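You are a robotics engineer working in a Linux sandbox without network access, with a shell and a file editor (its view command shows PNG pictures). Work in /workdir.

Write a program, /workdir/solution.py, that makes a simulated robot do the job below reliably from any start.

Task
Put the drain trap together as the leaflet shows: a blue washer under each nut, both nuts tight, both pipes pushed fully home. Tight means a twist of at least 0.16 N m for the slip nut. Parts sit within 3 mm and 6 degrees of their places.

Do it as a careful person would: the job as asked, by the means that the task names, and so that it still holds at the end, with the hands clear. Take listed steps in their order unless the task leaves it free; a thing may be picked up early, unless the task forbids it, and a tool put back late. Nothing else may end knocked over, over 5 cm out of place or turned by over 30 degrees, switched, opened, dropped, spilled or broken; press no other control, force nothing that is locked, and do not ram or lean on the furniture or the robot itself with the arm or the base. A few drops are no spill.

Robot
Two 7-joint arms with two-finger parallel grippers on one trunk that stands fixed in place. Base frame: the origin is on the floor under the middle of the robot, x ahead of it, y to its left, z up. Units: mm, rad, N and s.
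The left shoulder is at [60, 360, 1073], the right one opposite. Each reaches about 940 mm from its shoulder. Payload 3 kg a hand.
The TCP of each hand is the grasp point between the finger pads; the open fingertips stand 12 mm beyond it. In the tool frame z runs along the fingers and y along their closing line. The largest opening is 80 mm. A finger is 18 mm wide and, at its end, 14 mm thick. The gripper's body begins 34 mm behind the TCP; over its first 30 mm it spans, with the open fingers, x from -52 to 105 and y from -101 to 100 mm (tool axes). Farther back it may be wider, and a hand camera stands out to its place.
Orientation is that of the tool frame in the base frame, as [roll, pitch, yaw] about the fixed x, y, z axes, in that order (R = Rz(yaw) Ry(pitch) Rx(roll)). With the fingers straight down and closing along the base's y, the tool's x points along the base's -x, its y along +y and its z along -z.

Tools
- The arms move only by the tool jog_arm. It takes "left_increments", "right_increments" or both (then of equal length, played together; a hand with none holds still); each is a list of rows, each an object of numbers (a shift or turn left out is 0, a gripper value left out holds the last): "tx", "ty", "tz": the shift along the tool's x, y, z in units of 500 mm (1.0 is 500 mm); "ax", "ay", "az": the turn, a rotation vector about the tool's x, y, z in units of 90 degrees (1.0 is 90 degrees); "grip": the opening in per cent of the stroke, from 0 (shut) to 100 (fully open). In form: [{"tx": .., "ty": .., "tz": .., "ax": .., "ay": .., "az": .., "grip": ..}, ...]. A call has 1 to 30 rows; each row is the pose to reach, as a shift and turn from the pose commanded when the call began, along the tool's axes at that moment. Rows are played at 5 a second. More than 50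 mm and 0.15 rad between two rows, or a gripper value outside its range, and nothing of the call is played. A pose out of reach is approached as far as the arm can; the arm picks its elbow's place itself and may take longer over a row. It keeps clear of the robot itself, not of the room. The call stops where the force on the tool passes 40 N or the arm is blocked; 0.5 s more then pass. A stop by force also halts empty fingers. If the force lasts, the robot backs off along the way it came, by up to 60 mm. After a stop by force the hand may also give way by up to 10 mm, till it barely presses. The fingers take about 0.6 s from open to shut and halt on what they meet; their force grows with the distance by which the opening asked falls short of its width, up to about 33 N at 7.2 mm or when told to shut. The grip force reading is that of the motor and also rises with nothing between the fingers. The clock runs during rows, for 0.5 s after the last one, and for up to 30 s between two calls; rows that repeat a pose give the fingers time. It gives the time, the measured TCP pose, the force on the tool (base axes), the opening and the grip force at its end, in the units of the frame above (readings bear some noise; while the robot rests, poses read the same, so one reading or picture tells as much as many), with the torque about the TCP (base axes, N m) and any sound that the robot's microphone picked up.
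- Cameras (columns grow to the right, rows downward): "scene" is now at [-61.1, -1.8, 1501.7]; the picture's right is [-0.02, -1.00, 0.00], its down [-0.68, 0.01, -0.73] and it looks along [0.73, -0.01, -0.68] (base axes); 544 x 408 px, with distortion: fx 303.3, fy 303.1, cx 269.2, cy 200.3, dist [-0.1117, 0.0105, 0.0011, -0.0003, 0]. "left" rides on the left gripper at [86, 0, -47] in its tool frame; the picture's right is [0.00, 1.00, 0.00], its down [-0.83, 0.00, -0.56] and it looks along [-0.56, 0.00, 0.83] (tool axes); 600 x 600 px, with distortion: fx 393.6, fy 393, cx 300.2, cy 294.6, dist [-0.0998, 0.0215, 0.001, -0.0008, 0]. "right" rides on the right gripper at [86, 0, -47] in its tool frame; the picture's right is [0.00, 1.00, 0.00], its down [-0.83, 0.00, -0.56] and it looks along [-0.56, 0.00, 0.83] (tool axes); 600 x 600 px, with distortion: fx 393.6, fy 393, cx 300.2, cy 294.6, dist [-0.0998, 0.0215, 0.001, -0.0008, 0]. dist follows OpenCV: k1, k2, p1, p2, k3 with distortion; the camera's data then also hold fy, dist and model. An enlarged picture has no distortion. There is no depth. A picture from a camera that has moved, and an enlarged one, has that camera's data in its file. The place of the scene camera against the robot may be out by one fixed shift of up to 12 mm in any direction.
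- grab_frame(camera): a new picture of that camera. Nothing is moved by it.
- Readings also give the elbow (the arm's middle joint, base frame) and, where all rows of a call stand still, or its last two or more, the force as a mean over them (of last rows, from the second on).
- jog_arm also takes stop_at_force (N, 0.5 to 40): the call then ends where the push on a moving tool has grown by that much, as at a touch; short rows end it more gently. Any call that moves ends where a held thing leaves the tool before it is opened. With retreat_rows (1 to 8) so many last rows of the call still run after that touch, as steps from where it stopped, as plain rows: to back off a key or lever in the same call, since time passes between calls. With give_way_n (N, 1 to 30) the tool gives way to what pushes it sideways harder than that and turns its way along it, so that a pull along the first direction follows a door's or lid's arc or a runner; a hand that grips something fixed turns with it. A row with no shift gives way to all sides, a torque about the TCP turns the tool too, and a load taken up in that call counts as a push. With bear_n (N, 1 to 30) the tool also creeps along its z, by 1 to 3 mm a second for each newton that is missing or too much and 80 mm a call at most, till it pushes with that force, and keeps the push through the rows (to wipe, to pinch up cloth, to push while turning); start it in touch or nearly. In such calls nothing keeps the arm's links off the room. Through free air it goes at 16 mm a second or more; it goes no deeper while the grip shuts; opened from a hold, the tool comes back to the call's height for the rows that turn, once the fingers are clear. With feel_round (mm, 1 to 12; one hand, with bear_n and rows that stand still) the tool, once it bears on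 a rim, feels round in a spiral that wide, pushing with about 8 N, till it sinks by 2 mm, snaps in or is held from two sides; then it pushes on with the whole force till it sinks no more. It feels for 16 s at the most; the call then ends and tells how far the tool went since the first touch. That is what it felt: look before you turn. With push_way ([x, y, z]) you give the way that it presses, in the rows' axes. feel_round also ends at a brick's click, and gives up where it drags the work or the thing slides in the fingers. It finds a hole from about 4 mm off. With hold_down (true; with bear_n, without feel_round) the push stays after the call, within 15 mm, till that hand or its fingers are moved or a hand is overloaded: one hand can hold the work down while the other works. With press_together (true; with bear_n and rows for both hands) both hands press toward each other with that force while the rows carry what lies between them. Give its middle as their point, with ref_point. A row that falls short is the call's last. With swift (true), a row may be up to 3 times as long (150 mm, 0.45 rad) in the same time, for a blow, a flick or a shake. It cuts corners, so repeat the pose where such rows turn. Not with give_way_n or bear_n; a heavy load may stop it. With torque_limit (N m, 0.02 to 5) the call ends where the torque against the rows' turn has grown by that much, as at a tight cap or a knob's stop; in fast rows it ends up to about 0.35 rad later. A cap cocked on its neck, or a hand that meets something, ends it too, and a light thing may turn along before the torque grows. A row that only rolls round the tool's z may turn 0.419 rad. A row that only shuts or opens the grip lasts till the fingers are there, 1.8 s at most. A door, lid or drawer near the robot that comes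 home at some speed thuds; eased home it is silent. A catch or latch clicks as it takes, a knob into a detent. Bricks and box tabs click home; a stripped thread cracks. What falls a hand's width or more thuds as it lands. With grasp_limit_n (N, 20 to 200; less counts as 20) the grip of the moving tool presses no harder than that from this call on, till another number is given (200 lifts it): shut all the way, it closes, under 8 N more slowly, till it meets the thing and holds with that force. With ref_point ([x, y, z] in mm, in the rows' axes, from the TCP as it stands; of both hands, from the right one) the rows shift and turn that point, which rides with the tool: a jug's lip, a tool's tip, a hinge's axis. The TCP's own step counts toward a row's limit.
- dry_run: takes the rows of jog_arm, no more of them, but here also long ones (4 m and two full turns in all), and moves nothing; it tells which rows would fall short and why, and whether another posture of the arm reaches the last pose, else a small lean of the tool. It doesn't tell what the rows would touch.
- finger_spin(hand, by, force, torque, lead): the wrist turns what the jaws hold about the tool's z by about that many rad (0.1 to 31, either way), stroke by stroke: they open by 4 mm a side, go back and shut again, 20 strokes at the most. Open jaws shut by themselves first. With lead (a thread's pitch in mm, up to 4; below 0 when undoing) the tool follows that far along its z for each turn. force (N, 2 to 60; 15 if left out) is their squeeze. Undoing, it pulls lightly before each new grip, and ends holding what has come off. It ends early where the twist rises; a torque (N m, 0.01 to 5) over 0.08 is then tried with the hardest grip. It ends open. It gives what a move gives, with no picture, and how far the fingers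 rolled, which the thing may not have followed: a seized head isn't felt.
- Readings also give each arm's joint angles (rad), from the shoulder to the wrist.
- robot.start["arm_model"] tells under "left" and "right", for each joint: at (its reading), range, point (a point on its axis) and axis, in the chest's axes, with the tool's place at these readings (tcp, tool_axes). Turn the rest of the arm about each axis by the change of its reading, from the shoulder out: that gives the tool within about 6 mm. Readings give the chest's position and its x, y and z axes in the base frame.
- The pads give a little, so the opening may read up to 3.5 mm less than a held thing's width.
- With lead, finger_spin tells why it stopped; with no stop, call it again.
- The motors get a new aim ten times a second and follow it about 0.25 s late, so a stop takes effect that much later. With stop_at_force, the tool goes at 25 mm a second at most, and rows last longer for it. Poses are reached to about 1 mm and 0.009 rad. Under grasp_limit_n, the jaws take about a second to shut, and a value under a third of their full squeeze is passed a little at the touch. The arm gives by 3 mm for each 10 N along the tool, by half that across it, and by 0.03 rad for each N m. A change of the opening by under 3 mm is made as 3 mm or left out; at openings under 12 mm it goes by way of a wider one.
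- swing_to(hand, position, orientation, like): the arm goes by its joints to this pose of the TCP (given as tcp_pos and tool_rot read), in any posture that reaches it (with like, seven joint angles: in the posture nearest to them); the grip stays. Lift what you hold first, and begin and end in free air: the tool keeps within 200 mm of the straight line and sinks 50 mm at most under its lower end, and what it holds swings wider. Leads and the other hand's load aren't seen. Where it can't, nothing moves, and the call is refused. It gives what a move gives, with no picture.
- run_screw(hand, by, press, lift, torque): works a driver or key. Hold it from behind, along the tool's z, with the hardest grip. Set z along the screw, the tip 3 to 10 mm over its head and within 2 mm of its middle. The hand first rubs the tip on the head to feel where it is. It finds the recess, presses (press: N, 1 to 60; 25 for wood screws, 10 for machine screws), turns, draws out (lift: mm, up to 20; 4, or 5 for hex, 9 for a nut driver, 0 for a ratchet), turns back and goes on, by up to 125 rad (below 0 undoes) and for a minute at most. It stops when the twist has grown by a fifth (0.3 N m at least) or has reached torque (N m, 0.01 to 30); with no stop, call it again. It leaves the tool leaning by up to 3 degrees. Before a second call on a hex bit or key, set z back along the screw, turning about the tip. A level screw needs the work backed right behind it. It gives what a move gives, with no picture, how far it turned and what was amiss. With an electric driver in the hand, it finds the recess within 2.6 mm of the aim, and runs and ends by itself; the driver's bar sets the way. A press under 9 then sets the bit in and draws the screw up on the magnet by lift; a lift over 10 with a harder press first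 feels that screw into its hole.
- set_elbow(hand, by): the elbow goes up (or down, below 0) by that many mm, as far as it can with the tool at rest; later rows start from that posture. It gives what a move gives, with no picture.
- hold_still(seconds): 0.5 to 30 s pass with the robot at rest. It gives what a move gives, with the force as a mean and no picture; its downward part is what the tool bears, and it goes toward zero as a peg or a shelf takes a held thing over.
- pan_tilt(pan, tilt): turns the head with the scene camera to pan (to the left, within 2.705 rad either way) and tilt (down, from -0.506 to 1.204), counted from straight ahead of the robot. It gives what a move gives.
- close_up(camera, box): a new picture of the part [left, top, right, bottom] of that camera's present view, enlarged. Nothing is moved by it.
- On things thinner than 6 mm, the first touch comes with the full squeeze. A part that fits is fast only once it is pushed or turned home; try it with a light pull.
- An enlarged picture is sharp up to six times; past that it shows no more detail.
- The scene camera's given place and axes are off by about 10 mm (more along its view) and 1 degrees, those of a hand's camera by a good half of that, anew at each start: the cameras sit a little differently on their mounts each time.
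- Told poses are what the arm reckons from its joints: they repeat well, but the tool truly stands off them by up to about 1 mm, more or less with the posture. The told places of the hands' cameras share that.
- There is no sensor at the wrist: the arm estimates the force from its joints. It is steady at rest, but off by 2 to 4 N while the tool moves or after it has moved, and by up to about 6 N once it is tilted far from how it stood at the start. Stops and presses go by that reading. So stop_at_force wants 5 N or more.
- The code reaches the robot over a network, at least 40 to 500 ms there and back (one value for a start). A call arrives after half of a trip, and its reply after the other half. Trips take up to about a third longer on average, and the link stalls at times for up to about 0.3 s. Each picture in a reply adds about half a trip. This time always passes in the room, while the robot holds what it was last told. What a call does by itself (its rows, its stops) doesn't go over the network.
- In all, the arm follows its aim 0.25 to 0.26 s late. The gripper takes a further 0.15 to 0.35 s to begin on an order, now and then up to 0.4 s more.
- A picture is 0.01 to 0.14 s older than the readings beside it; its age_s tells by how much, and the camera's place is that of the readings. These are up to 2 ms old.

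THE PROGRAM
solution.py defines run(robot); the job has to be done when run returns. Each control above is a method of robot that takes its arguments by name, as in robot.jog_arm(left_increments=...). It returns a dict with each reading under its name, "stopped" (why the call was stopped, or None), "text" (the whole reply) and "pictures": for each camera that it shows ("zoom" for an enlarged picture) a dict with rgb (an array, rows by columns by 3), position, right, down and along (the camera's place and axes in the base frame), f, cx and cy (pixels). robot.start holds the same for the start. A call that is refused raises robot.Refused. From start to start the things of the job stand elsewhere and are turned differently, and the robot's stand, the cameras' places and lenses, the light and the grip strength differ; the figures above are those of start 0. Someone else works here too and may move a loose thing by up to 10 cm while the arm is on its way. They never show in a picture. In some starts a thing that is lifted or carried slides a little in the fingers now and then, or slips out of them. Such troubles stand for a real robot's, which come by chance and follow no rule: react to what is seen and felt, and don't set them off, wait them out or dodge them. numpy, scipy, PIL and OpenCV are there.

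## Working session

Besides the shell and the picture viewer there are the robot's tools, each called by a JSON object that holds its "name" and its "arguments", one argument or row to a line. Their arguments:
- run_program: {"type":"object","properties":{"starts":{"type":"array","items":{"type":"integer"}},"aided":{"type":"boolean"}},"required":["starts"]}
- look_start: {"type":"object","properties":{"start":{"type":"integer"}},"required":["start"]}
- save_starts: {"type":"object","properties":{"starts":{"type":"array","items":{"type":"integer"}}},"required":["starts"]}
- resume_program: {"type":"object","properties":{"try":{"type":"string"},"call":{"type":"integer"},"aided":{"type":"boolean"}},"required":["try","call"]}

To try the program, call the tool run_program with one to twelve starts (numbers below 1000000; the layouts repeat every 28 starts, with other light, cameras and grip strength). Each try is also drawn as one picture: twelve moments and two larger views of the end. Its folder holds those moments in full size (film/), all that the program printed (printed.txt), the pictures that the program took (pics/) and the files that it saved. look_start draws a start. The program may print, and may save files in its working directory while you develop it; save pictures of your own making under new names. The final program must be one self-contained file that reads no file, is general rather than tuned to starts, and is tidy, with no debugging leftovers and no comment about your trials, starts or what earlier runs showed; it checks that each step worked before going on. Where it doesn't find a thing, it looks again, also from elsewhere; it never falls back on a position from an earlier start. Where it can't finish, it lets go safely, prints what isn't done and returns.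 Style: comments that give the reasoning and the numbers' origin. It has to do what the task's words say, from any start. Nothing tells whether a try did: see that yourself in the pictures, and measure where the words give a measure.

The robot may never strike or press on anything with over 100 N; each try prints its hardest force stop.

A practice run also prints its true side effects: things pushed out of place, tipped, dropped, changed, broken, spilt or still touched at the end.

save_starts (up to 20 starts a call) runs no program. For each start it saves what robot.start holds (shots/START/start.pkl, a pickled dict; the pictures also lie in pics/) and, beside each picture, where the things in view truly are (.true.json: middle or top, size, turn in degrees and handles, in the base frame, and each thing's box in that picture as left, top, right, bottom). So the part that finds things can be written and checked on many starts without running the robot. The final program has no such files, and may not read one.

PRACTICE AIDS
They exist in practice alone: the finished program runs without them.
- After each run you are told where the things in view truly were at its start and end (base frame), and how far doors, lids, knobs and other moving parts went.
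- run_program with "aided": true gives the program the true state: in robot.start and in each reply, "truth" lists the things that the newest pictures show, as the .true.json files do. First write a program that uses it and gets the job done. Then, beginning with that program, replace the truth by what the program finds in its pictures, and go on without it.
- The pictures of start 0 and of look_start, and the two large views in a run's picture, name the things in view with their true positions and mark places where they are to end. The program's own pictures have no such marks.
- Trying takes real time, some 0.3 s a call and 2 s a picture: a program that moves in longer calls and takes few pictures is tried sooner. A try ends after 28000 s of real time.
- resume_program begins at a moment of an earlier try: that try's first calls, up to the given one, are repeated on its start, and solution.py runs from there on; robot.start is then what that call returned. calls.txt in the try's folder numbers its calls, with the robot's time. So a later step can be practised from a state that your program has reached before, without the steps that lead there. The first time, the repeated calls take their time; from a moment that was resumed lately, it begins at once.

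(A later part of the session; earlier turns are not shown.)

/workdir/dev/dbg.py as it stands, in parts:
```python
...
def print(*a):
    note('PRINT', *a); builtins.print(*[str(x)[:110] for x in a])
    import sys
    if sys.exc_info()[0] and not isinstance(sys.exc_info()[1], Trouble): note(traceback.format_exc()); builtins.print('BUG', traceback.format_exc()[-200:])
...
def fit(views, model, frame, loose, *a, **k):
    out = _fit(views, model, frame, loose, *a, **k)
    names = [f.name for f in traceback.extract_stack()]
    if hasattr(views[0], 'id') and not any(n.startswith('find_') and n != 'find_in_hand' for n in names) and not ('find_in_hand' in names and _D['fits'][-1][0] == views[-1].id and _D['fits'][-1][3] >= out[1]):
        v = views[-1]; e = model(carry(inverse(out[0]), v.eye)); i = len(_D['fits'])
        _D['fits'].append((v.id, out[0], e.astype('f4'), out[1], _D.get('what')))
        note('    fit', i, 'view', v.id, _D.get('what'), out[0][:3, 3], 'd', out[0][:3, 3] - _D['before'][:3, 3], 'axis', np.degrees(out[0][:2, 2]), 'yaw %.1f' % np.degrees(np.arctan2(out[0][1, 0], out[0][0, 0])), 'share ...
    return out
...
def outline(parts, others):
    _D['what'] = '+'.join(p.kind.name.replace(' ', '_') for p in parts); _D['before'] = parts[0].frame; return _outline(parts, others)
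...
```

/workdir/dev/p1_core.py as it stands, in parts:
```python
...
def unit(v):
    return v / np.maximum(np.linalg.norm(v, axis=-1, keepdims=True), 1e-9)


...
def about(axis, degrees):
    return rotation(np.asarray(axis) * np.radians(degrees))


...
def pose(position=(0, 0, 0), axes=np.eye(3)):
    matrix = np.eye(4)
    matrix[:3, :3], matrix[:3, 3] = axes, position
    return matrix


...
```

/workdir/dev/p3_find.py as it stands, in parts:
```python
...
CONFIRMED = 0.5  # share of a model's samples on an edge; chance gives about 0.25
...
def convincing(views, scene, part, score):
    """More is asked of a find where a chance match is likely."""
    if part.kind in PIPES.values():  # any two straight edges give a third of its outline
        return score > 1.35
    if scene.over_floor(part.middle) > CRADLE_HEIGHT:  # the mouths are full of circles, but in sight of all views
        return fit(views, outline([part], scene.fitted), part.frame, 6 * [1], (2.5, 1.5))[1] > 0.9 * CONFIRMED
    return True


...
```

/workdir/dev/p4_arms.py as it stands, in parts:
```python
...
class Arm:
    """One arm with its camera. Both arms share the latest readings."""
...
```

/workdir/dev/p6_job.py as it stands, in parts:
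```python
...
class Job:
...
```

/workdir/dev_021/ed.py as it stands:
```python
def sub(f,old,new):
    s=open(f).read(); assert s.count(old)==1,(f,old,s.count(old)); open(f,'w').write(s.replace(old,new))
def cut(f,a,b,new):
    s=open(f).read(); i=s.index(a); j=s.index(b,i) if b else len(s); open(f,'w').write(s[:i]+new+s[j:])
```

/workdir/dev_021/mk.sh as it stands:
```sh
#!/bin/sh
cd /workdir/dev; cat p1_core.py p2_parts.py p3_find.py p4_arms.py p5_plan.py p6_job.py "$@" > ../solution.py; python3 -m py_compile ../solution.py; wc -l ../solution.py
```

```bash
cd /workdir/dev; python3 - <<'E'
from ed import *
sub('p3_find.py','''        return fit(views, outline([part], scene.fitted), part.frame, 6 * [1], (2.5, 1.5))[1] > 0.9 * CONFIRMED
''','''        model, loose = outline([part], scene.fitted), [2, 2, 2, 1, 1, 1]
        shares = [fit([view], model, part.frame, loose, (4, 2.5, 1.5), part.kind.middle)[1] for view in views]
        return sum(shares) > 0.6 * np.count_nonzero(shares)  # a ring gives two thirds or more, the circles about half
''')
E
cat > x_cam.py <<'E'
# practice only: much worse cameras than given
_SP=[dict(gain=(.78,1,1.22),blur=1.0),dict(gain=(.55,.5,.42),noise=3),dict(gain=(1.45,1.4,1.35)),dict(noise=8,gain=(1.2,1,.75)),dict(blur=1.5),dict(gain=(.6,.75,.62),noise=4,blur=.8)]
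_init=Job.__init__
def _xinit(self,robot):
    rng=np.random.default_rng(int(robot.start['pictures']['left']['rgb'].astype(int).sum())); _init(self,robot)
    for arm in self.arms:
        arm.sp,arm.rng=_SP[rng.integers(len(_SP))],rng
        arm.mount=arm.told_mount=arm.told_mount@pose(6*unit(rng.standard_normal(3)),about(unit(rng.standard_normal(3)),1.5))
        robot.start['pictures'][arm.hand]=_spoil(robot.start['pictures'][arm.hand],rng,**arm.sp); print(arm.hand[0],arm.sp)
Job.__init__=_xinit
def _spoil(p,rng,gain=(1,1,1),blur=0,noise=0):
    a=p['rgb'].astype('f4')
    if blur: a=cv2.GaussianBlur(a,(0,0),blur)
    return dict(p,rgb=np.clip(a*np.array(gain)+noise*rng.standard_normal(a.shape)+.5,0,255).astype('u1'))
_picture=Arm.picture
Arm.picture=lambda self:_spoil(_picture(self),self.rng,**self.sp)
E
./mk.sh dbg.py x_cam.py
```

```text
2081 ../solution.py
```

{"name": "run_program", "arguments": {
  "starts": [132,119,122,133,118,114,128,136],
  "aided": true
}}

```text
start 132: the program ran to its end; ended at 513 s after 239 calls; force stops 0; side effects: none; picture: runs/042_start132/film.png
truly, at the start (base frame, mm): slip washer middle [668.0, 25.0, 770.0], turned -90.0 degrees; slip washer middle [668.0, -195.0, 770.0], turned -90.0 degrees; flanged tailpiece middle [722.0, 203.0, 794.0], turned -166.0 degrees; outlet elbow middle [813.0, -285.0, 815.0], turned -90.0 degrees; flange washer middle [628.0, -96.0, 764.0], turned -80.0 degrees; slip nut middle [619.0, 105.0, 768.0], turned 104.0 degrees; slip nut middle [732.0, -274.0, 768.0], turned 9.0 degrees; trap bend middle [793.0, -85.0, 832.0], turned -90.0 degrees
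truly, at the end (base frame, mm): slip washer middle [794.0, -40.0, 907.0], turned -90.0 degrees; slip washer middle [793.0, -130.0, 877.0], turned -77.0 degrees; flanged tailpiece middle [793.0, -41.0, 930.0], turned 176.0 degrees; outlet elbow middle [793.0, -170.0, 902.0], turned -90.0 degrees; flange washer middle [793.0, -41.0, 982.0], turned -86.0 degrees; slip nut middle [793.0, -130.0, 875.0], turned 103.0 degrees; slip nut middle [794.0, -40.0, 905.0], turned 32.0 degrees
l {'gain': (0.55, 0.5, 0.42), 'noise': 3}
r {'gain': (0.55, 0.5, 0.42), 'noise': 3}
The trap is together.

start 119: the program ran to its end; ended at 650 s after 275 calls; force stops 0; side effects: none; picture: runs/042_start119/film.png
truly, at the start (base frame, mm): slip washer middle [668.0, 175.0, 770.0], turned -90.0 degrees; slip washer middle [668.0, -45.0, 770.0], turned -90.0 degrees; flanged tailpiece middle [852.0, 272.0, 812.0], turned 83.0 degrees; outlet elbow middle [813.0, -135.0, 815.0], turned -90.0 degrees; flange washer middle [580.0, 140.0, 755.0], turned 79.0 degrees; slip nut middle [678.0, 275.0, 768.0], turned -90.0 degrees; slip nut middle [689.0, 29.0, 768.0], turned 169.0 degrees
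truly, at the end (base frame, mm): slip washer middle [793.0, 110.0, 907.0], turned -136.0 degrees; flanged tailpiece middle [793.0, 110.0, 930.0], turned 75.0 degrees; outlet elbow middle [796.0, -20.0, 902.0], turned -86.0 degrees; flange washer middle [794.0, 110.0, 982.0], turned -40.0 degrees; slip nut middle [793.0, 20.0, 875.0], turned -127.0 degrees; slip nut middle [793.0, 110.0, 905.0], turned 163.0 degrees
l {'gain': (0.55, 0.5, 0.42), 'noise': 3}
r {'noise': 8, 'gain': (1.2, 1, 0.75)}
the outlet elbow does not sit right at the low mouth
The trap is together.

start 122: the program ran to its end; ended at 1360 s after 250 calls; force stops 0; side effects: none; picture: runs/042_start122/film.png
truly, at the start (base frame, mm): slip washer middle [668.0, 125.0, 770.0], turned -90.0 degrees; slip washer middle [668.0, -95.0, 770.0], turned -90.0 degrees; flanged tailpiece middle [796.0, 343.0, 761.0], turned 169.0 degrees; outlet elbow middle [813.0, -185.0, 815.0], turned -90.0 degrees; flange washer middle [602.0, -186.0, 764.0], turned -23.0 degrees; slip nut middle [584.0, 130.0, 764.0], turned -87.0 degrees; slip nut middle [678.0, -195.0, 768.0], turned -90.0 degrees; trap bend middle [793.0, 15.0, 832.0], turned -90.0 degrees; trap board middle [743.0, 15.0, 789.0], turned -90.0 degrees
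truly, at the end (base frame, mm): slip washer middle [668.0, 125.0, 770.0], turned -90.0 degrees; slip washer middle [675.0, -50.0, 762.0], turned -156.0 degrees; flanged tailpiece middle [796.0, 343.0, 761.0], turned 169.0 degrees; outlet elbow middle [813.0, -185.0, 815.0], turned -90.0 degrees; flange washer middle [602.0, -186.0, 764.0], turned -23.0 degrees; slip nut middle [584.0, 130.0, 764.0], turned -87.0 degrees; slip nut middle [678.0, -195.0, 768.0], turned -90.0 degrees
l {'gain': (0.6, 0.75, 0.62), 'noise': 4, 'blur': 0.8}
r {'gain': (0.6, 0.75, 0.62), 'noise': 4, 'blur': 0.8}
the blue washer is no longer where it was seen
the blue washer is no longer where it was seen
the fingers did not close on the blue washer
the fingers did not close on the blue washer
the blue washer is no longer where it was seen
the blue washer is no longer where it was seen
the blue washer is no longer where it was seen
the blue washer is no longer where it was seen
the blue washer is no longer where it was seen
the blue washer is no longer where it was seen
Giving up: 10 attempts failed
Not done: fit the blue washer at the low mouth
Not done: fit the blue washer at the high mouth
Not done: fit the slip nut at the low mouth
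Not done: tighten the slip nut at the low mouth
Not done: fit the slip nut at the high mouth
Not done: tighten the slip nut at the high mouth
Not done: fit the tailpiece at the high mouth
Not done: fit the outlet elbow at the low mouth
Not done: fit the red washer at the high mouth
Not done: align the outlet elbow at the low mouth

start 133: the program ran to its end; ended at 838 s after 337 calls; force stops 0; side effects: none; picture: runs/042_start133/film.png
truly, at the start (base frame, mm): slip washer middle [668.0, 125.0, 770.0], turned -90.0 degrees; slip washer middle [668.0, -95.0, 770.0], turned -90.0 degrees; flanged tailpiece middle [792.0, 303.0, 794.0], turned -34.0 degrees; outlet elbow middle [813.0, -185.0, 815.0], turned -90.0 degrees; flange washer middle [600.0, 221.0, 764.0], turned 73.0 degrees; slip nut middle [882.0, 103.0, 768.0], turned 98.0 degrees; slip nut middle [747.0, -159.0, 768.0], turned -5.0 degrees; trap bend middle [793.0, 15.0, 832.0], turned -90.0 degrees; trap board middle [743.0, 15.0, 789.0], turned -90.0 degrees
truly, at the end (base frame, mm): slip washer middle [793.0, 61.0, 907.0], turned -90.0 degrees; slip washer middle [794.0, -30.0, 877.0], turned -98.0 degrees; flanged tailpiece middle [794.0, 61.0, 930.0], turned -54.0 degrees; outlet elbow middle [794.0, -70.0, 902.0], turned -90.0 degrees; flange washer middle [793.0, 61.0, 982.0], turned 76.0 degrees; slip nut middle [793.0, 60.0, 905.0], turned 65.0 degrees; slip nut middle [793.0, -30.0, 875.0], turned 29.0 degrees
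l {'gain': (1.45, 1.4, 1.35)}
r {'gain': (1.45, 1.4, 1.35)}
the slip nut is no longer where it was seen
the left hand did not get through: stopped in row 9 (left hand): the held thing left the tool; the commanded p
the left hand did not get through: stopped in row 6 (left hand): the held thing left the tool; the commanded p
The trap is together.

start 118: the program ran to its end; ended at 647 s after 274 calls; force stops 0; side effects: none; picture: runs/042_start118/film.png
truly, at the start (base frame, mm): slip washer middle [668.0, 25.0, 770.0], turned -90.0 degrees; slip washer middle [668.0, -195.0, 770.0], turned -90.0 degrees; flanged tailpiece middle [767.0, 212.0, 794.0], turned 89.0 degrees; outlet elbow middle [813.0, -285.0, 815.0], turned -90.0 degrees; flange washer middle [885.0, -260.0, 764.0], turned -25.0 degrees; slip nut middle [582.0, -108.0, 763.0], turned -107.0 degrees; slip nut middle [742.0, -299.0, 768.0], turned -23.0 degrees; trap bend middle [793.0, -85.0, 832.0], turned -90.0 degrees
truly, at the end (base frame, mm): flanged tailpiece middle [793.0, -40.0, 930.0], turned 72.0 degrees; outlet elbow middle [793.0, -170.0, 902.0], turned -90.0 degrees; flange washer middle [793.0, -39.0, 982.0], turned -9.0 degrees; slip nut middle [793.0, -130.0, 875.0], turned -54.0 degrees; slip nut middle [793.0, -40.0, 905.0], turned 1.0 degrees
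l {'blur': 1.5}
r {'gain': (1.45, 1.4, 1.35)}
the fingers met something beside the red washer
The trap is together.

start 114: the program ran to its end; ended at 955 s after 397 calls; force stops 0; side effects: none; picture: runs/042_start114/film.png
truly, at the start (base frame, mm): slip washer middle [668.0, 175.0, 770.0], turned -90.0 degrees; slip washer middle [668.0, -45.0, 770.0], turned -90.0 degrees; flanged tailpiece middle [839.0, 209.0, 812.0], turned 70.0 degrees; outlet elbow middle [813.0, -135.0, 815.0], turned -90.0 degrees; flange washer middle [879.0, 72.0, 764.0], turned 30.0 degrees; slip nut middle [624.0, 244.0, 768.0], turned 82.0 degrees; slip nut middle [737.0, -113.0, 768.0], turned -88.0 degrees; trap bend middle [793.0, 65.0, 832.0], turned -90.0 degrees; trap board middle [743.0, 65.0, 789.0], turned -90.0 degrees
truly, at the end (base frame, mm): slip washer middle [793.0, 20.0, 877.0], turned -127.0 degrees; slip washer middle [794.0, 110.0, 907.0], turned -80.0 degrees; flanged tailpiece middle [793.0, 110.0, 930.0], turned 109.0 degrees; outlet elbow middle [793.0, -21.0, 902.0], turned -90.0 degrees; flange washer middle [793.0, 110.0, 982.0], turned -4.0 degrees; slip nut middle [793.0, 20.0, 875.0], turned 45.0 degrees; slip nut middle [793.0, 110.0, 905.0], turned -67.0 degrees
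l {'gain': (1.45, 1.4, 1.35)}
r {'blur': 1.5}
the slip nut is no longer where it was seen
the low mouth does not look as it should
the outlet elbow has slid too far to be handed over
The trap is together.

start 128: the program ran to its end; ended at 559 s after 241 calls; force stops 0; side effects: none; picture: runs/042_start128/film.png
truly, at the start (base frame, mm): slip washer middle [668.0, 25.0, 770.0], turned -90.0 degrees; slip washer middle [668.0, -195.0, 770.0], turned -90.0 degrees; flanged tailpiece middle [741.0, 252.0, 761.0], turned 175.0 degrees; outlet elbow middle [813.0, -285.0, 815.0], turned -90.0 degrees; flange washer middle [645.0, 94.0, 764.0], turned -155.0 degrees; slip nut middle [581.0, 6.0, 763.0], turned 20.0 degrees; slip nut middle [706.0, -290.0, 768.0], turned -4.0 degrees; trap bend middle [793.0, -85.0, 832.0], turned -90.0 degrees; trap board middle [743.0, -85.0, 789.0], turned -90.0 degrees
truly, at the end (base frame, mm): slip washer middle [793.0, -40.0, 907.0], turned -55.0 degrees; slip washer middle [793.0, -130.0, 877.0], turned -72.0 degrees; flanged tailpiece middle [793.0, -40.0, 930.0], turned 5.0 degrees; outlet elbow middle [793.0, -170.0, 902.0], turned -90.0 degrees; flange washer middle [793.0, -41.0, 982.0], turned -173.0 degrees; slip nut middle [793.0, -40.0, 905.0], turned 155.0 degrees; slip nut middle [793.0, -130.0, 875.0], turned 35.0 degrees
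l {'blur': 1.5}
r {'blur': 1.5}
The trap is together.

start 136: the program ran to its end; ended at 535 s after 236 calls; force stops 0; side effects: none; picture: runs/042_start136/film.png
truly, at the start (base frame, mm): slip washer middle [668.0, 225.0, 770.0], turned -90.0 degrees; slip washer middle [668.0, 5.0, 770.0], turned -90.0 degrees; flanged tailpiece middle [714.0, 415.0, 794.0], turned 99.0 degrees; outlet elbow middle [813.0, -85.0, 815.0], turned -90.0 degrees; flange washer middle [619.0, 144.0, 764.0], turned -36.0 degrees; slip nut middle [605.0, 298.0, 768.0], turned 15.0 degrees; slip nut middle [720.0, -110.0, 768.0], turned 5.0 degrees; trap bend middle [793.0, 115.0, 832.0], turned -90.0 degrees; trap board middle [743.0, 115.0, 789.0], turned -90.0 degrees
truly, at the end (base frame, mm): slip washer middle [794.0, 70.0, 877.0], turned -117.0 degrees; slip washer middle [794.0, 160.0, 907.0], turned -77.0 degrees; flanged tailpiece middle [794.0, 161.0, 930.0], turned 77.0 degrees; outlet elbow middle [794.0, 30.0, 902.0], turned -90.0 degrees; flange washer middle [793.0, 160.0, 982.0], turned -35.0 degrees; slip nut middle [793.0, 70.0, 875.0], turned -26.0 degrees; slip nut middle [793.0, 160.0, 905.0], turned 10.0 degrees
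l {'gain': (0.6, 0.75, 0.62), 'noise': 4, 'blur': 0.8}
r {'gain': (0.6, 0.75, 0.62), 'noise': 4, 'blur': 0.8}
The trap is together.
```

```bash
cd /workdir; ls; ls dev; wc -l dev/p*.py; cat dev/mk.sh; grep -n -i "mount" runs/042_start122/log.txt | head -20
```

```text
__pycache__
dev
dev_021
mont.py
pics
runs
shots
solution.py
start0
tab.py
tab.txt
tab2.py
b3.py
base.py
bundle2.py
clean_v1.py
clean_v2.py
clean_v3.py
ctx.sh
dbg.py
dims.py
e1.py
e2.py
e3.py
e4.py
e5.py
e6.py
e7.py
e8.py
ed.py
finger.pkl
finger2.pkl
fingerba.py
fingerba2.py
lastv.py
lg.sh
mk.sh
mounts.pkl
o1.txt
o2.txt
off.py
p1_core.py
p2_parts.py
p3_029.bak
p3_find.py
p3_rolled.bak
p4_arms.py
p5_plan.py
p6_029.bak
p6_job.py
picks.py
pics.py
show.py
st1.py
st2.py
t10.py
t106.py
t2h.py
tdrop.py
tf10.py
tf11.py
tf2.py
tf3.py
tf4.py
tf5.py
tf6.py
tf7.py
tf8.py
tf9.py
tfind.py
th.py
th2.py
tl.py
tmp.py
tplan.py
tq.py
trail.py
trake.py
trake2.py
tred.py
treg.py
treg2.py
tsim.py
tslide.py
tstress.py
tsw.py
twb.py
twb2.py
twb3.py
util.py
wb.npy
x_cam.py
x_cock.py
x_drop.py
x_inj.py
x_noise.py
x_tip.py
x_two.py
   328 dev/p1_core.py
   158 dev/p2_parts.py
   270 dev/p3_find.py
   186 dev/p4_arms.py
   386 dev/p5_plan.py
   645 dev/p6_job.py
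    14 dev/picks.py
     8 dev/pics.py
  1995 total
#!/bin/sh
cd /workdir/dev; cat p1_core.py p2_parts.py p3_find.py p4_arms.py p5_plan.py p6_job.py "$@" > ../solution.py; python3 -m py_compile ../solution.py; wc -l ../solution.py
14:mount [ -1.35  -1.95 -12.08] [ 0.42  0.32 -0.57] 0.93
15:mount [-19.17  -1.34   5.32] [-0.68 -0.61  0.68] 0.48
18:mount [ -1.38  -2.   -12.13] [ 0.45  0.33 -0.57] 0.94
19:mount [-19.14  -0.56   5.4 ] [-0.78 -0.95  0.88] 0.49
```

```bash
cd /workdir/dev; cat p1_core.py p2_parts.py
```

```text
"""Put the drain trap together in the leaflet's order: blue washers, nuts, tailpiece, elbow, red washer.

The hand cameras are calibrated on the fingers that they see. The bend and the
parts are found by fitting edge models to pictures from several places. A part
is measured again before it is grasped, in the fingers, together with its mouth,
and after it is let go. When a check fails, the hands let go, the loose parts
are looked for anew, and the step is repeated.
"""

import collections
import copy
import functools
import itertools

import cv2
import numpy as np
from scipy.spatial.transform import Rotation

# ---------------------------------------------------------------------------
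# Poses: 4 x 4 matrices, in mm
# ---------------------------------------------------------------------------

X, Y, Z = np.eye(3)
HANDS = ("left", "right")


def first_item(entry):
    return entry[0]


def unit(v):
    return v / np.maximum(np.linalg.norm(v, axis=-1, keepdims=True), 1e-9)


def rotation(vector):
    return cv2.Rodrigues(np.array(vector, float))[0]


def about(axis, degrees):
    return rotation(np.asarray(axis) * np.radians(degrees))


def rotation_vector(matrix):
    return Rotation.from_matrix(matrix[:3, :3]).as_rotvec()


def angle(a, b):
    """Degrees between two unit vectors."""
    return np.degrees(np.arccos(np.clip(a @ b, -1, 1)))


def bringing(a, b):
    """The smallest rotation that takes the unit vector a to b."""
    axis = np.cross(a, b)
    if np.linalg.norm(axis) < 1e-9:
        axis = np.cross(a, [0.6, 0.8, 0])
    return about(unit(axis), angle(a, b))


def pose(position=(0, 0, 0), axes=np.eye(3)):
    matrix = np.eye(4)
    matrix[:3, :3], matrix[:3, 3] = axes, position
    return matrix


def inverse(frame):
    return pose(-frame[:3, 3] @ frame[:3, :3], frame[:3, :3].T)


def carry(frame, points):
    """Points given in a frame, expressed in that frame's parent."""
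    return np.asarray(points, float) @ frame[:3, :3].T + frame[:3, 3]


def carry_each(frames, points):
    frames = np.asarray(frames)
    return points @ frames[:, :3, :3].transpose(0, 2, 1) + frames[:, None, :3, 3]


def shifted(frame, shift):
    return pose(frame[:3, 3] + shift, frame[:3, :3])


def turned(frame, turn, pivot):
    return pose(pivot + turn @ (frame[:3, 3] - pivot), turn @ frame[:3, :3])


def gap(a, b):
    """How far two poses are apart: mm and degrees."""
    return (np.linalg.norm(a[:3, 3] - b[:3, 3]),
            np.degrees(np.linalg.norm(rotation_vector(inverse(a) @ b))))


def spokes(count):
    t = (np.arange(count) + 0.5) * 2 * np.pi / count
    return np.c_[np.cos(t), np.sin(t), 0 * t]


def grid(*ranges):
    return np.stack(np.meshgrid(*ranges, indexing="ij"), -1).reshape(-1, len(ranges)).astype(float)


def span(half, step):
    return np.arange(-round(half / step), round(half / step) + 1) * float(step)


# ---------------------------------------------------------------------------
# Pictures, and fitting edge models to them
# ---------------------------------------------------------------------------

# Colour mixes in which an edge is looked for. Wood is poor in blue, so white
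# plastic stands out best in the blue channel alone.
LIGHT, WHITE, BLUE, RED = [0.33, 0.34, 0.33], [0, 0, 1], [-0.7, 0, 0.7], [0.7, -1, 0]
ANY = [0, 0, 0]  # any change of colour, where the background is unknown


class View:
    """One picture with its camera's pose, lens and white balance."""

    def __init__(self, picture, frame, gains=1.0):
        self.rgb = cv2.GaussianBlur(picture["rgb"].astype(np.float32), (0, 0), 0.7)
        self.frame, self.gains = frame, gains
        self.focal = np.array([picture["f"], picture.get("fy", picture["f"])])
        self.centre = np.array([picture["cx"], picture["cy"]])
        self.dist = np.array(picture.get("dist", np.zeros(5)), float)
        self.hidden = np.zeros(self.rgb.shape[:2], np.uint8)

    @property
    def eye(self):
        return self.frame[:3, 3]

    def project(self, points):
        q = (points - self.eye) @ self.frame[:3, :3]
        depth = np.maximum(q[..., 2], 1.0)
        x, y = np.clip(q[..., 0] / depth, -3, 3), np.clip(q[..., 1] / depth, -3, 3)
        k1, k2, p1, p2, k3 = self.dist
        r = x * x + y * y
        return np.stack([x * k + 2 * p1 * x * y + p2 * (r + 2 * x * x),
                         y * k + 2 * p2 * x * y + p1 * (r + 2 * y * y)], -1) * self.focal + self.centre

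    def rays(self, pixels):
        flat = (np.asarray(pixels, float).reshape(-1, 1, 2) - self.centre) / self.focal
        flat = cv2.undistortPoints(flat, np.eye(3), self.dist)[:, 0]
        return unit(np.c_[flat, np.ones(len(flat))]) @ self.frame[:3, :3].T

    def sample(self, pixels, image=None):
        pixels = pixels.astype(np.float32)
        return cv2.remap(self.rgb if image is None else image, pixels[..., 0], pixels[..., 1],
                         cv2.INTER_LINEAR, borderMode=cv2.BORDER_REPLICATE)

    def shows(self, pixels):
        size = np.array(self.hidden.shape[::-1])
        at = np.clip(np.round(pixels), 0, size - 1).astype(int)
        inside = ((pixels > 3) & (pixels < size - 4)).all(-1)
        return inside & (self.hidden[at[..., 1], at[..., 0]] == 0)

    def hide(self, corners):
        """Leave what lies behind a convex body out of later fits."""
        hull = cv2.convexHull(np.round(self.project(corners)).astype(np.int32))
        cv2.fillConvexPoly(self.hidden, hull, 1)
        cv2.polylines(self.hidden, [hull], True, 1, 5)


def edge(points, tangents, rising, mix):
    """Edge samples as rows of: point, tangent, the way in which the mix rises, the mix."""
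    return np.stack(np.broadcast_arrays(points, tangents, rising, np.array(mix, float)), 1)


def placed(edges, frame):
    return np.concatenate([carry(frame, edges[:, :1]), edges[:, 1:3] @ frame[:3, :3].T, edges[:, 3:]], 1)


def drawn(view, frame, edges):
    """Where edge samples fall in a picture, and their normals there."""
    at, along, up = (view.project(carry(frame, edges[:, 0] + 0.1 * d))
                     for d in (0, edges[:, 1], edges[:, 2]))
    normal = unit((along - at)[:, ::-1] * [1, -1])
    return at, normal * np.where(((up - at) * normal).sum(1) < 0, -1, 1)[:, None]


def steepness(change, mix):
    """How well a change of colour suits an edge. In shade or before the leaflet, white may be the darker side."""
    mixed, plain = (change * mix).sum(-1), np.linalg.norm(change, axis=-1) / 1.73
    return np.where((mix == WHITE).all(-1), np.maximum(mixed, plain / 2), np.where(mix.any(-1), mixed, plain))


def snap(view, at, normal, mix, reach):
    """The offset (px) of the best edge along each normal, and whether there is one."""
    t = np.arange(-reach - 1, reach + 1.1, 0.5)
    profile = view.sample(at[:, None] + t[:, None] * normal[:, None])
    slope, t = steepness(profile[:, 2:] - profile[:, :-2], mix[:, None]), t[2:-2]
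    before, peak, after = slope[:, :-2], slope[:, 1:-1], slope[:, 2:]
    merit = np.sqrt(np.maximum(peak, 0)) * (peak >= before) * (peak >= after)
    best = np.arange(len(at)), np.argmax(merit * np.exp(-0.5 * (t / reach) ** 2), 1)
    a, b, c = before[best], peak[best], after[best]
    offset = t[best[1]] + np.clip(0.25 * (a - c) / np.minimum(a - 2 * b + c, -1e-6), -0.5, 0.5)
    return offset, merit[best] ** 2 > 2.5  # grey levels a pixel: above the smoothed grain


def fit(views, model, frame, loose, reaches=(6, 4, 2.5, 1.5), pivot=(0, 0, 0)):
    """Refine a pose so that the model's edges lie on those of the pictures.

    model(eye) gives the edges seen from a point of its own frame. loose is how
    far the first pose may be out: mm along and degrees about its three axes.
    Returns the pose and the share of the visible samples that lie on an edge.
    """
    scale = np.r_[loose[:3], np.radians(loose[3:])]

    def moved(x):
        x = x * scale
        return frame @ shifted(turned(np.eye(4), rotation(x[3:]), np.array(pivot)), x[:3])

    def misses(x):
        there = moved(x)
        return np.concatenate([((view.project(carry(there, points)) - found) * normal).sum(1)
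                               for view, points, found, normal in matches])

    x = np.zeros(6)
    for reach in reaches:
        now, matches, visible = moved(x), [], 0
        for view in views:
            edges = model(carry(inverse(now), view.eye))
            at, normal = drawn(view, now, edges)
            seen = view.shows(at)
            if seen.sum() < max(10, 0.3 * len(at)):
                continue
            offset, good = snap(view, at, normal, edges[:, 3], reach)
            good &= seen
            visible += seen.sum()
            matches.append((view, edges[good, 0], (at + offset[:, None] * normal)[good], normal[good]))
        if sum(len(match[1]) for match in matches) < 10:
            return frame, 0.0
        for _ in range(3):
            miss = misses(x)
            slopes = np.stack([(misses(x + 1e-3 * e) - miss) / 1e-3 for e in np.eye(6)], 1)
            # Cauchy weights drop wrong matches; a match counts as good to a pixel.
            weighted = slopes / (1 + (3 * miss / reach) ** 2)[:, None]
            x = x - np.linalg.solve(weighted.T @ slopes + np.eye(6), weighted.T @ miss + x)
    # From near by, the models' own doubt of half a millimetre is more than the pictures'.
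    nearest = min(np.linalg.norm(view.eye - carry(frame, pivot)) / view.focal[0] for view in views)
    return moved(x), (abs(misses(x)) < max(0.8, 0.5 / nearest)).sum() / visible


def search(view, model, frames, shifts, width=2.0):
    """Coarse match: the best of some poses, each tried with every shift (base axes)."""
    smooth = cv2.GaussianBlur(view.rgb, (0, 0), width / 2)
    best, most = frames[0], -np.inf
    for frame in frames:
        edges = model(carry(inverse(frame), view.eye))[::2]
        if not len(edges):
            continue
        step = width * drawn(view, frame, edges)[1]
        at = view.project(carry(frame, edges[:, 0]) + shifts[:, None])
        change = view.sample(at + step, smooth) - view.sample(at - step, smooth)
        # The cap keeps a few harsh edges from outvoting many fair ones.
        scores = (np.tanh(steepness(change, edges[:, 3]) / 20) * view.shows(at)).mean(1)
        if scores.max() > most:
            best, most = shifted(frame, shifts[scores.argmax()]), scores.max()
    return best


# ---------------------------------------------------------------------------
# The hand as its own camera sees it
# ---------------------------------------------------------------------------

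# Straight edges of a finger, measured from hand pictures: from, to (tool x,
# distance out from the pad's face, tool z), samples, and for the borders of the
# black pad the way in which the picture gets lighter.
FINGER_EDGES = [
    ((8.89, 9.31, -4.07), (8.64, 9.38, 9.43), 14, (0, 1, 0)),
    ((7.46, 7.94, -5.43), (-8.58, 8.10, -5.27), 12, (0, 1, 0)),
    ((-9.09, 7.47, -4.91), (-8.90, 0.54, -4.81), 7, (-1, 0, 0)),
    ((6.89, 8.33, 11.71), (6.44, 0.49, 11.87), 8, (0, 0, 1)),
    ((-9.17, 8.61, -6.48), (-10.63, 17.69, -21.98), 20, None),
    ((8.77, 14.30, -4.18), (8.60, 14.25, 9.35), 10, None),
    ((8.66, 7.76, -4.88), (8.68, 0.52, -4.86), 5, None),
]


def finger_edges(opening):
    rows = []
    for mirror in ([1, 1, 1], [1, -1, 1]):
        for a, b, count, lighter in FINGER_EDGES:
            a, b = (np.array([a, b]) + Y * opening / 2) * mirror
            points = a + (b - a) * ((np.arange(count) + 0.5) / count)[:, None]
            rows.append(edge(points, unit(b - a), np.multiply(lighter or Y, mirror),
                             LIGHT if lighter else ANY))
    return np.concatenate(rows)


def told_frame(picture):
    axes = np.c_[picture["right"], picture["down"], picture["along"]]
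    return pose(picture["position"], Rotation.from_matrix(axes).as_matrix())


def find_mount(pictures, told, opening):
    """The camera's true pose in the tool frame, from where it sees the fingers."""
    views = [View(picture, told) for picture in pictures]
    edges = finger_edges(opening)
    # In the mean of the pictures the fingers stay sharp while the background fades.
    mean = View(dict(pictures[0], rgb=np.mean([p["rgb"] for p in pictures], 0)), told)
    # The mount is out by some 4 mm across the view and 7 mm along it; cover over three times that.
    shifts = grid(span(13, 1), span(13, 1), span(26, 2)) @ told[:3, :3].T
    first = search(mean, lambda eye: edges, [pose()], shifts, 3.0)
    seen, share = fit(views, lambda eye: edges, first, [5, 5, 5, 0.8, 0.8, 0.8])
    return inverse(seen) @ told, share


def find_gains(pictures, mount, opening):
    """The factors on red, green and blue that take out the cast of camera and light: the fingers' shanks are grey."""
    shank = (np.linspace((0, 10, -9), (0, 16.3, -19.5), 8) + span(6, 3)[:, None, None] * X) + Y * opening / 2
    points = np.r_[shank, shank * [1, -1, 1]]
    views = [View(picture, mount) for picture in pictures]
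    colours = np.reshape([view.sample(view.project(points)) + 1 for view in views], (-1, 3))
    grey = np.median(unit(colours), 0)
    return grey.max() / grey


def hide_fingers(view, tool, opening):
    pad = grid([-9, 9], [0, 14.5], [-5.5, 12])
    shank = np.r_[grid([-9, 9], [8, 16], [-5]), grid([-11, 11], [17, 27], [-22, -34])]
    for mirror in ([1, 1, 1], [1, -1, 1]):
        for piece in (pad, shank):
            view.hide(carry(tool, (piece + Y * opening / 2) * mirror))
    view.hide(carry(tool, grid([-20, 20], span(100, 20), [-34, -50])))


# ---------------------------------------------------------------------------
# The parts. All sizes were measured in enlarged hand pictures. A part's frame
# lies in the middle of the face that is lowest in the finished trap, z up.
# ---------------------------------------------------------------------------


def beyond(*excesses):
    """The distance to a body, from how far points lie beyond its faces; below 0 inside."""
    return np.sqrt(sum(np.maximum(e, 0) ** 2 for e in excesses)) + np.minimum(np.maximum.reduce(excesses), 0)


def cylinder_distance(points, radius, low, high):
    x, y, z = np.moveaxis(points, -1, 0)
    return beyond(np.sqrt(x * x + y * y) - radius, np.maximum(low - z, z - high))


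def box_distance(points, low, high):
    return beyond(*(np.maximum(a - p, p - b) for p, a, b in zip(np.moveaxis(points, -1, 0), low, high)))


def flanks(eye, middles, ways, radius, mix):
    """The two lines along which the sight grazes a tube."""
    toward = eye - middles
    toward = toward - (toward * ways).sum(-1, keepdims=True) * ways
    near = np.minimum(radius / np.maximum(np.linalg.norm(toward, axis=1, keepdims=True), 1e-6), 1)
    toward = unit(toward)
    outs = [near * toward + side * np.sqrt(1 - near ** 2) * np.cross(ways, toward) for side in (1, -1)]
    return np.concatenate([edge(middles + radius * out, ways, -out, mix)[near[:, 0] < 1] for out in outs])


def unhidden(edges, eye, solid):
    """The edge samples that the part itself doesn't cover."""
    steps = np.arange(1.0, 130, 1.5)[:, None]
    return edges[~solid(edges[:, :1] + steps * unit(eye - edges[:, :1])).any(1)]


class Round:
    """A part turned about z. Its walls are lists of (radius, height), bottom to top.

    creases are the heights of inner ridges that show against the part itself,
    unseen those of ridges that never show.
    """

    symmetric = True

    def __init__(self, name, mix, outer, inner, creases=(), unseen=(), width=None):
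        self.name, self.mix, self.creases, self.unseen = name, mix, creases, unseen
        self.outer, self.inner = np.array(outer, float), np.array(inner, float)
        self.radius, self.height = self.outer[:, 0].max(), self.outer[-1, 1]
        self.width = width or 2 * self.radius  # where the pads take it
        self.bore = self.inner[-1, 0]
        self.middle = Z * (self.outer[0, 1] + self.height) / 2
        self.swap = pose(self.height * Z, about(X, 180))  # the other way up, in the same place
        self.skin = np.concatenate([self.radius * spokes(12) + Z * z
                                    for z in np.linspace(0, self.height, 2 + int(self.height / 25))])

    def solid(self, points):
        r, z = np.hypot(points[..., 0], points[..., 1]), points[..., 2]
        return ((r < np.interp(z, self.outer[:, 1], self.outer[:, 0], left=0, right=0) - 0.1)
                & (r > np.interp(z, self.inner[:, 1], self.inner[:, 0]) + 0.1))

    def distance(self, points):
        return cylinder_distance(points, max(self.radius, self.width / 2), self.outer[0, 1], self.height)

    def edges(self, eye):
        section = np.r_[self.outer, self.inner[::-1]]
        sides = np.roll(section, -1, 0) - section
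        normals = unit(sides[:, ::-1] * [1, -1])
        out, rows = spokes(72), []
        around = np.cross(Z, out)
        for i, (r, z) in enumerate(section):
            a, b = normals[i - 1], normals[i]
            if a[0] * b[1] - a[1] * b[0] > 0 and z not in self.unseen:  # only a ridge can be part of the outline
                points = r * out + z * Z
                a, b = a[0] * out + a[1] * Z, b[0] * out + b[1] * Z
                faces_a, faces_b = (((eye - points) * n).sum(1) > 0 for n in (a, b))
                rows.append(edge(points, around, -a - b, self.mix)[faces_a != faces_b])
                if i >= len(self.outer) and z in self.creases:  # a bore is darker than its rim
                    rows.append(edge(points, around, out, LIGHT)[faces_a & faces_b])
            if sides[i, 0] == 0 and sides[i, 1] > 8:
                heights = np.arange(z + 2, z + sides[i, 1] - 1, 3)
                rows.append(flanks(eye, heights[:, None] * Z, Z, r, self.mix))
        return unhidden(np.concatenate(rows), eye, self.solid)


class Elbow:
    """The outlet elbow: up along z, round a quarter circle, then out along x."""

    name, mix, symmetric = "outlet elbow", WHITE, False
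    radius, width, bore = 19.0, 38.0, 17.0
    rise, sweep, length = 62.0, 35.0, 95.0  # straight leg, radius of the curve, reach of the outlet
    level = rise + sweep
    height = level + radius
    middle, outlet = np.array([30.0, 0, 70]), np.array([length, 0, level])

    def __init__(self):
        t = np.linspace(0, np.pi / 2, 15)[:, None]
        leg, outlet = np.arange(5, self.rise, 3), np.arange(self.sweep + 3, self.length - 1, 3)
        self.line = np.r_[leg[:, None] * Z,
                          self.sweep * ((1 - np.cos(t)) * X + np.sin(t) * Z) + self.rise * Z,
                          outlet[:, None] * X + self.level * Z]
        self.ways = np.r_[[Z] * len(leg), np.sin(t) * X + np.cos(t) * Z, [X] * len(outlet)]
        # The two ends differ only in the chamfer, which makes the leg a little longer.
        self.ends = [(Round("end", WHITE, [(rim, 0), (self.radius, 3), (self.radius, 6)],
                            [(self.bore, 0), (self.bore, 6)], creases=(0,), unseen=(6,)), frame)
                     for rim, frame in ((PIPE_END, pose()), (self.radius, pose(self.outlet, about(Y, -90))))]
        self.swap = pose([self.level, 0, self.level], about(unit(X - Z), 180))  # takes each end to the other's place
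        self.skin = np.concatenate([carry(pose(self.line[i] - 5 * Z * (i == 0), bringing(Z, self.ways[i])),
                                          self.radius * spokes(8))
                                    for i in np.linspace(0, len(self.line) - 1, 8).astype(int)])

    def distance(self, points):
        x, y, z = points[..., 0], points[..., 1], points[..., 2]
        curve = np.hypot(np.hypot(x - self.sweep, z - self.rise) - self.sweep, y) - self.radius
        outlet = np.stack([z - self.level, y, x], -1)
        return np.minimum.reduce([cylinder_distance(points, self.radius, 0, self.rise + 1),
                                  np.where((x < self.sweep) & (z > self.rise), curve, np.inf),
                                  cylinder_distance(outlet, self.radius, self.sweep - 1, self.length)])

    def solid(self, points):
        return self.distance(points) < -0.1

    def edges(self, eye):
        rows = [placed(end.edges(carry(inverse(frame), eye)), frame) for end, frame in self.ends]
        rows.append(flanks(eye, self.line, self.ways, self.radius, WHITE))
        return unhidden(np.concatenate(rows), eye, self.solid)


PIPE_END = 17.6  # the radius of the pipes' chamfered ends
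BLUE_WASHER = Round("blue washer", BLUE, [(22, 0), (22.85, 2), (22.85, 6), (22, 8)], [(20, 0), (20, 8)], width=46)
RED_WASHER = Round("red washer", RED, [(14.8, 0), (16, 3), (16, 9), (22, 9), (22, 13)],
                   [(12.9, 0), (12.9, 13)], creases=(0, 13))
NUT = Round("slip nut", WHITE, [(28.6, 0), (28.6, 18), (27.3, 19.5)],
            [(26, 0), (26, 16), (20, 16), (21, 19.5)], creases=(19.5,), width=60)  # over its ribs
TAILPIECE = Round("tailpiece", WHITE, [(17.6, 0), (18.9, 3), (18.9, 105), (22, 105), (22, 108)],
                  [(17, 0), (17.15, 108)], creases=(108,), width=38)
ELBOW = Elbow()
PIPES = {"low": ELBOW, "high": TAILPIECE}
# A mouth of the bend, with its frame in the rim: the washer's recess, then the socket.
MOUTH = Round("mouth", WHITE, [(21, -75), (21, -32), (24, -32), (24, -16), (25.3, -16), (25.3, -1.5), (25, 0)],
              [(17, -75), (17, -30), (19.5, -30), (19.5, -3), (23.45, -3), (23.45, 0)],
              creases=(-30, -3, 0), unseen=(-75, -32, -16))

RECESS, SOCKET = 3.0, 30.4    # under the rim: the washer's seat and the pipe's stop
SPIGOT = 9.0                  # the red washer's length under its flange
MOUTH_SPACING = 90.0
MOUTH_HEIGHTS = {"low": 118.0, "high": 148.0}  # over the board
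BOARD_THICKNESS = 18.0
CRADLE_HEIGHT = 80.0          # the bend stands loose in a wooden cradle
RAIL_HEIGHT = 8.0             # the blue washers are laid out on rails
PEG_HEIGHT = 32.0             # a peg on each side of the bend can hold a pipe upright
NUT_RESTS, NUT_SEATS = 4.0, 11.0  # its foot under the rim: set on the thread, and screwed home
NUT_TURNS = 3                 # from the one to the other
# How far over its seat a part's lower face is level with the top of what it goes onto.
ENTRY = {BLUE_WASHER: RECESS, NUT: NUT_SEATS - RECESS + BLUE_WASHER.height, RED_WASHER: SPIGOT,
         TAILPIECE: SOCKET - NUT_SEATS + NUT.height, ELBOW: SOCKET - NUT_SEATS + NUT.height}
```

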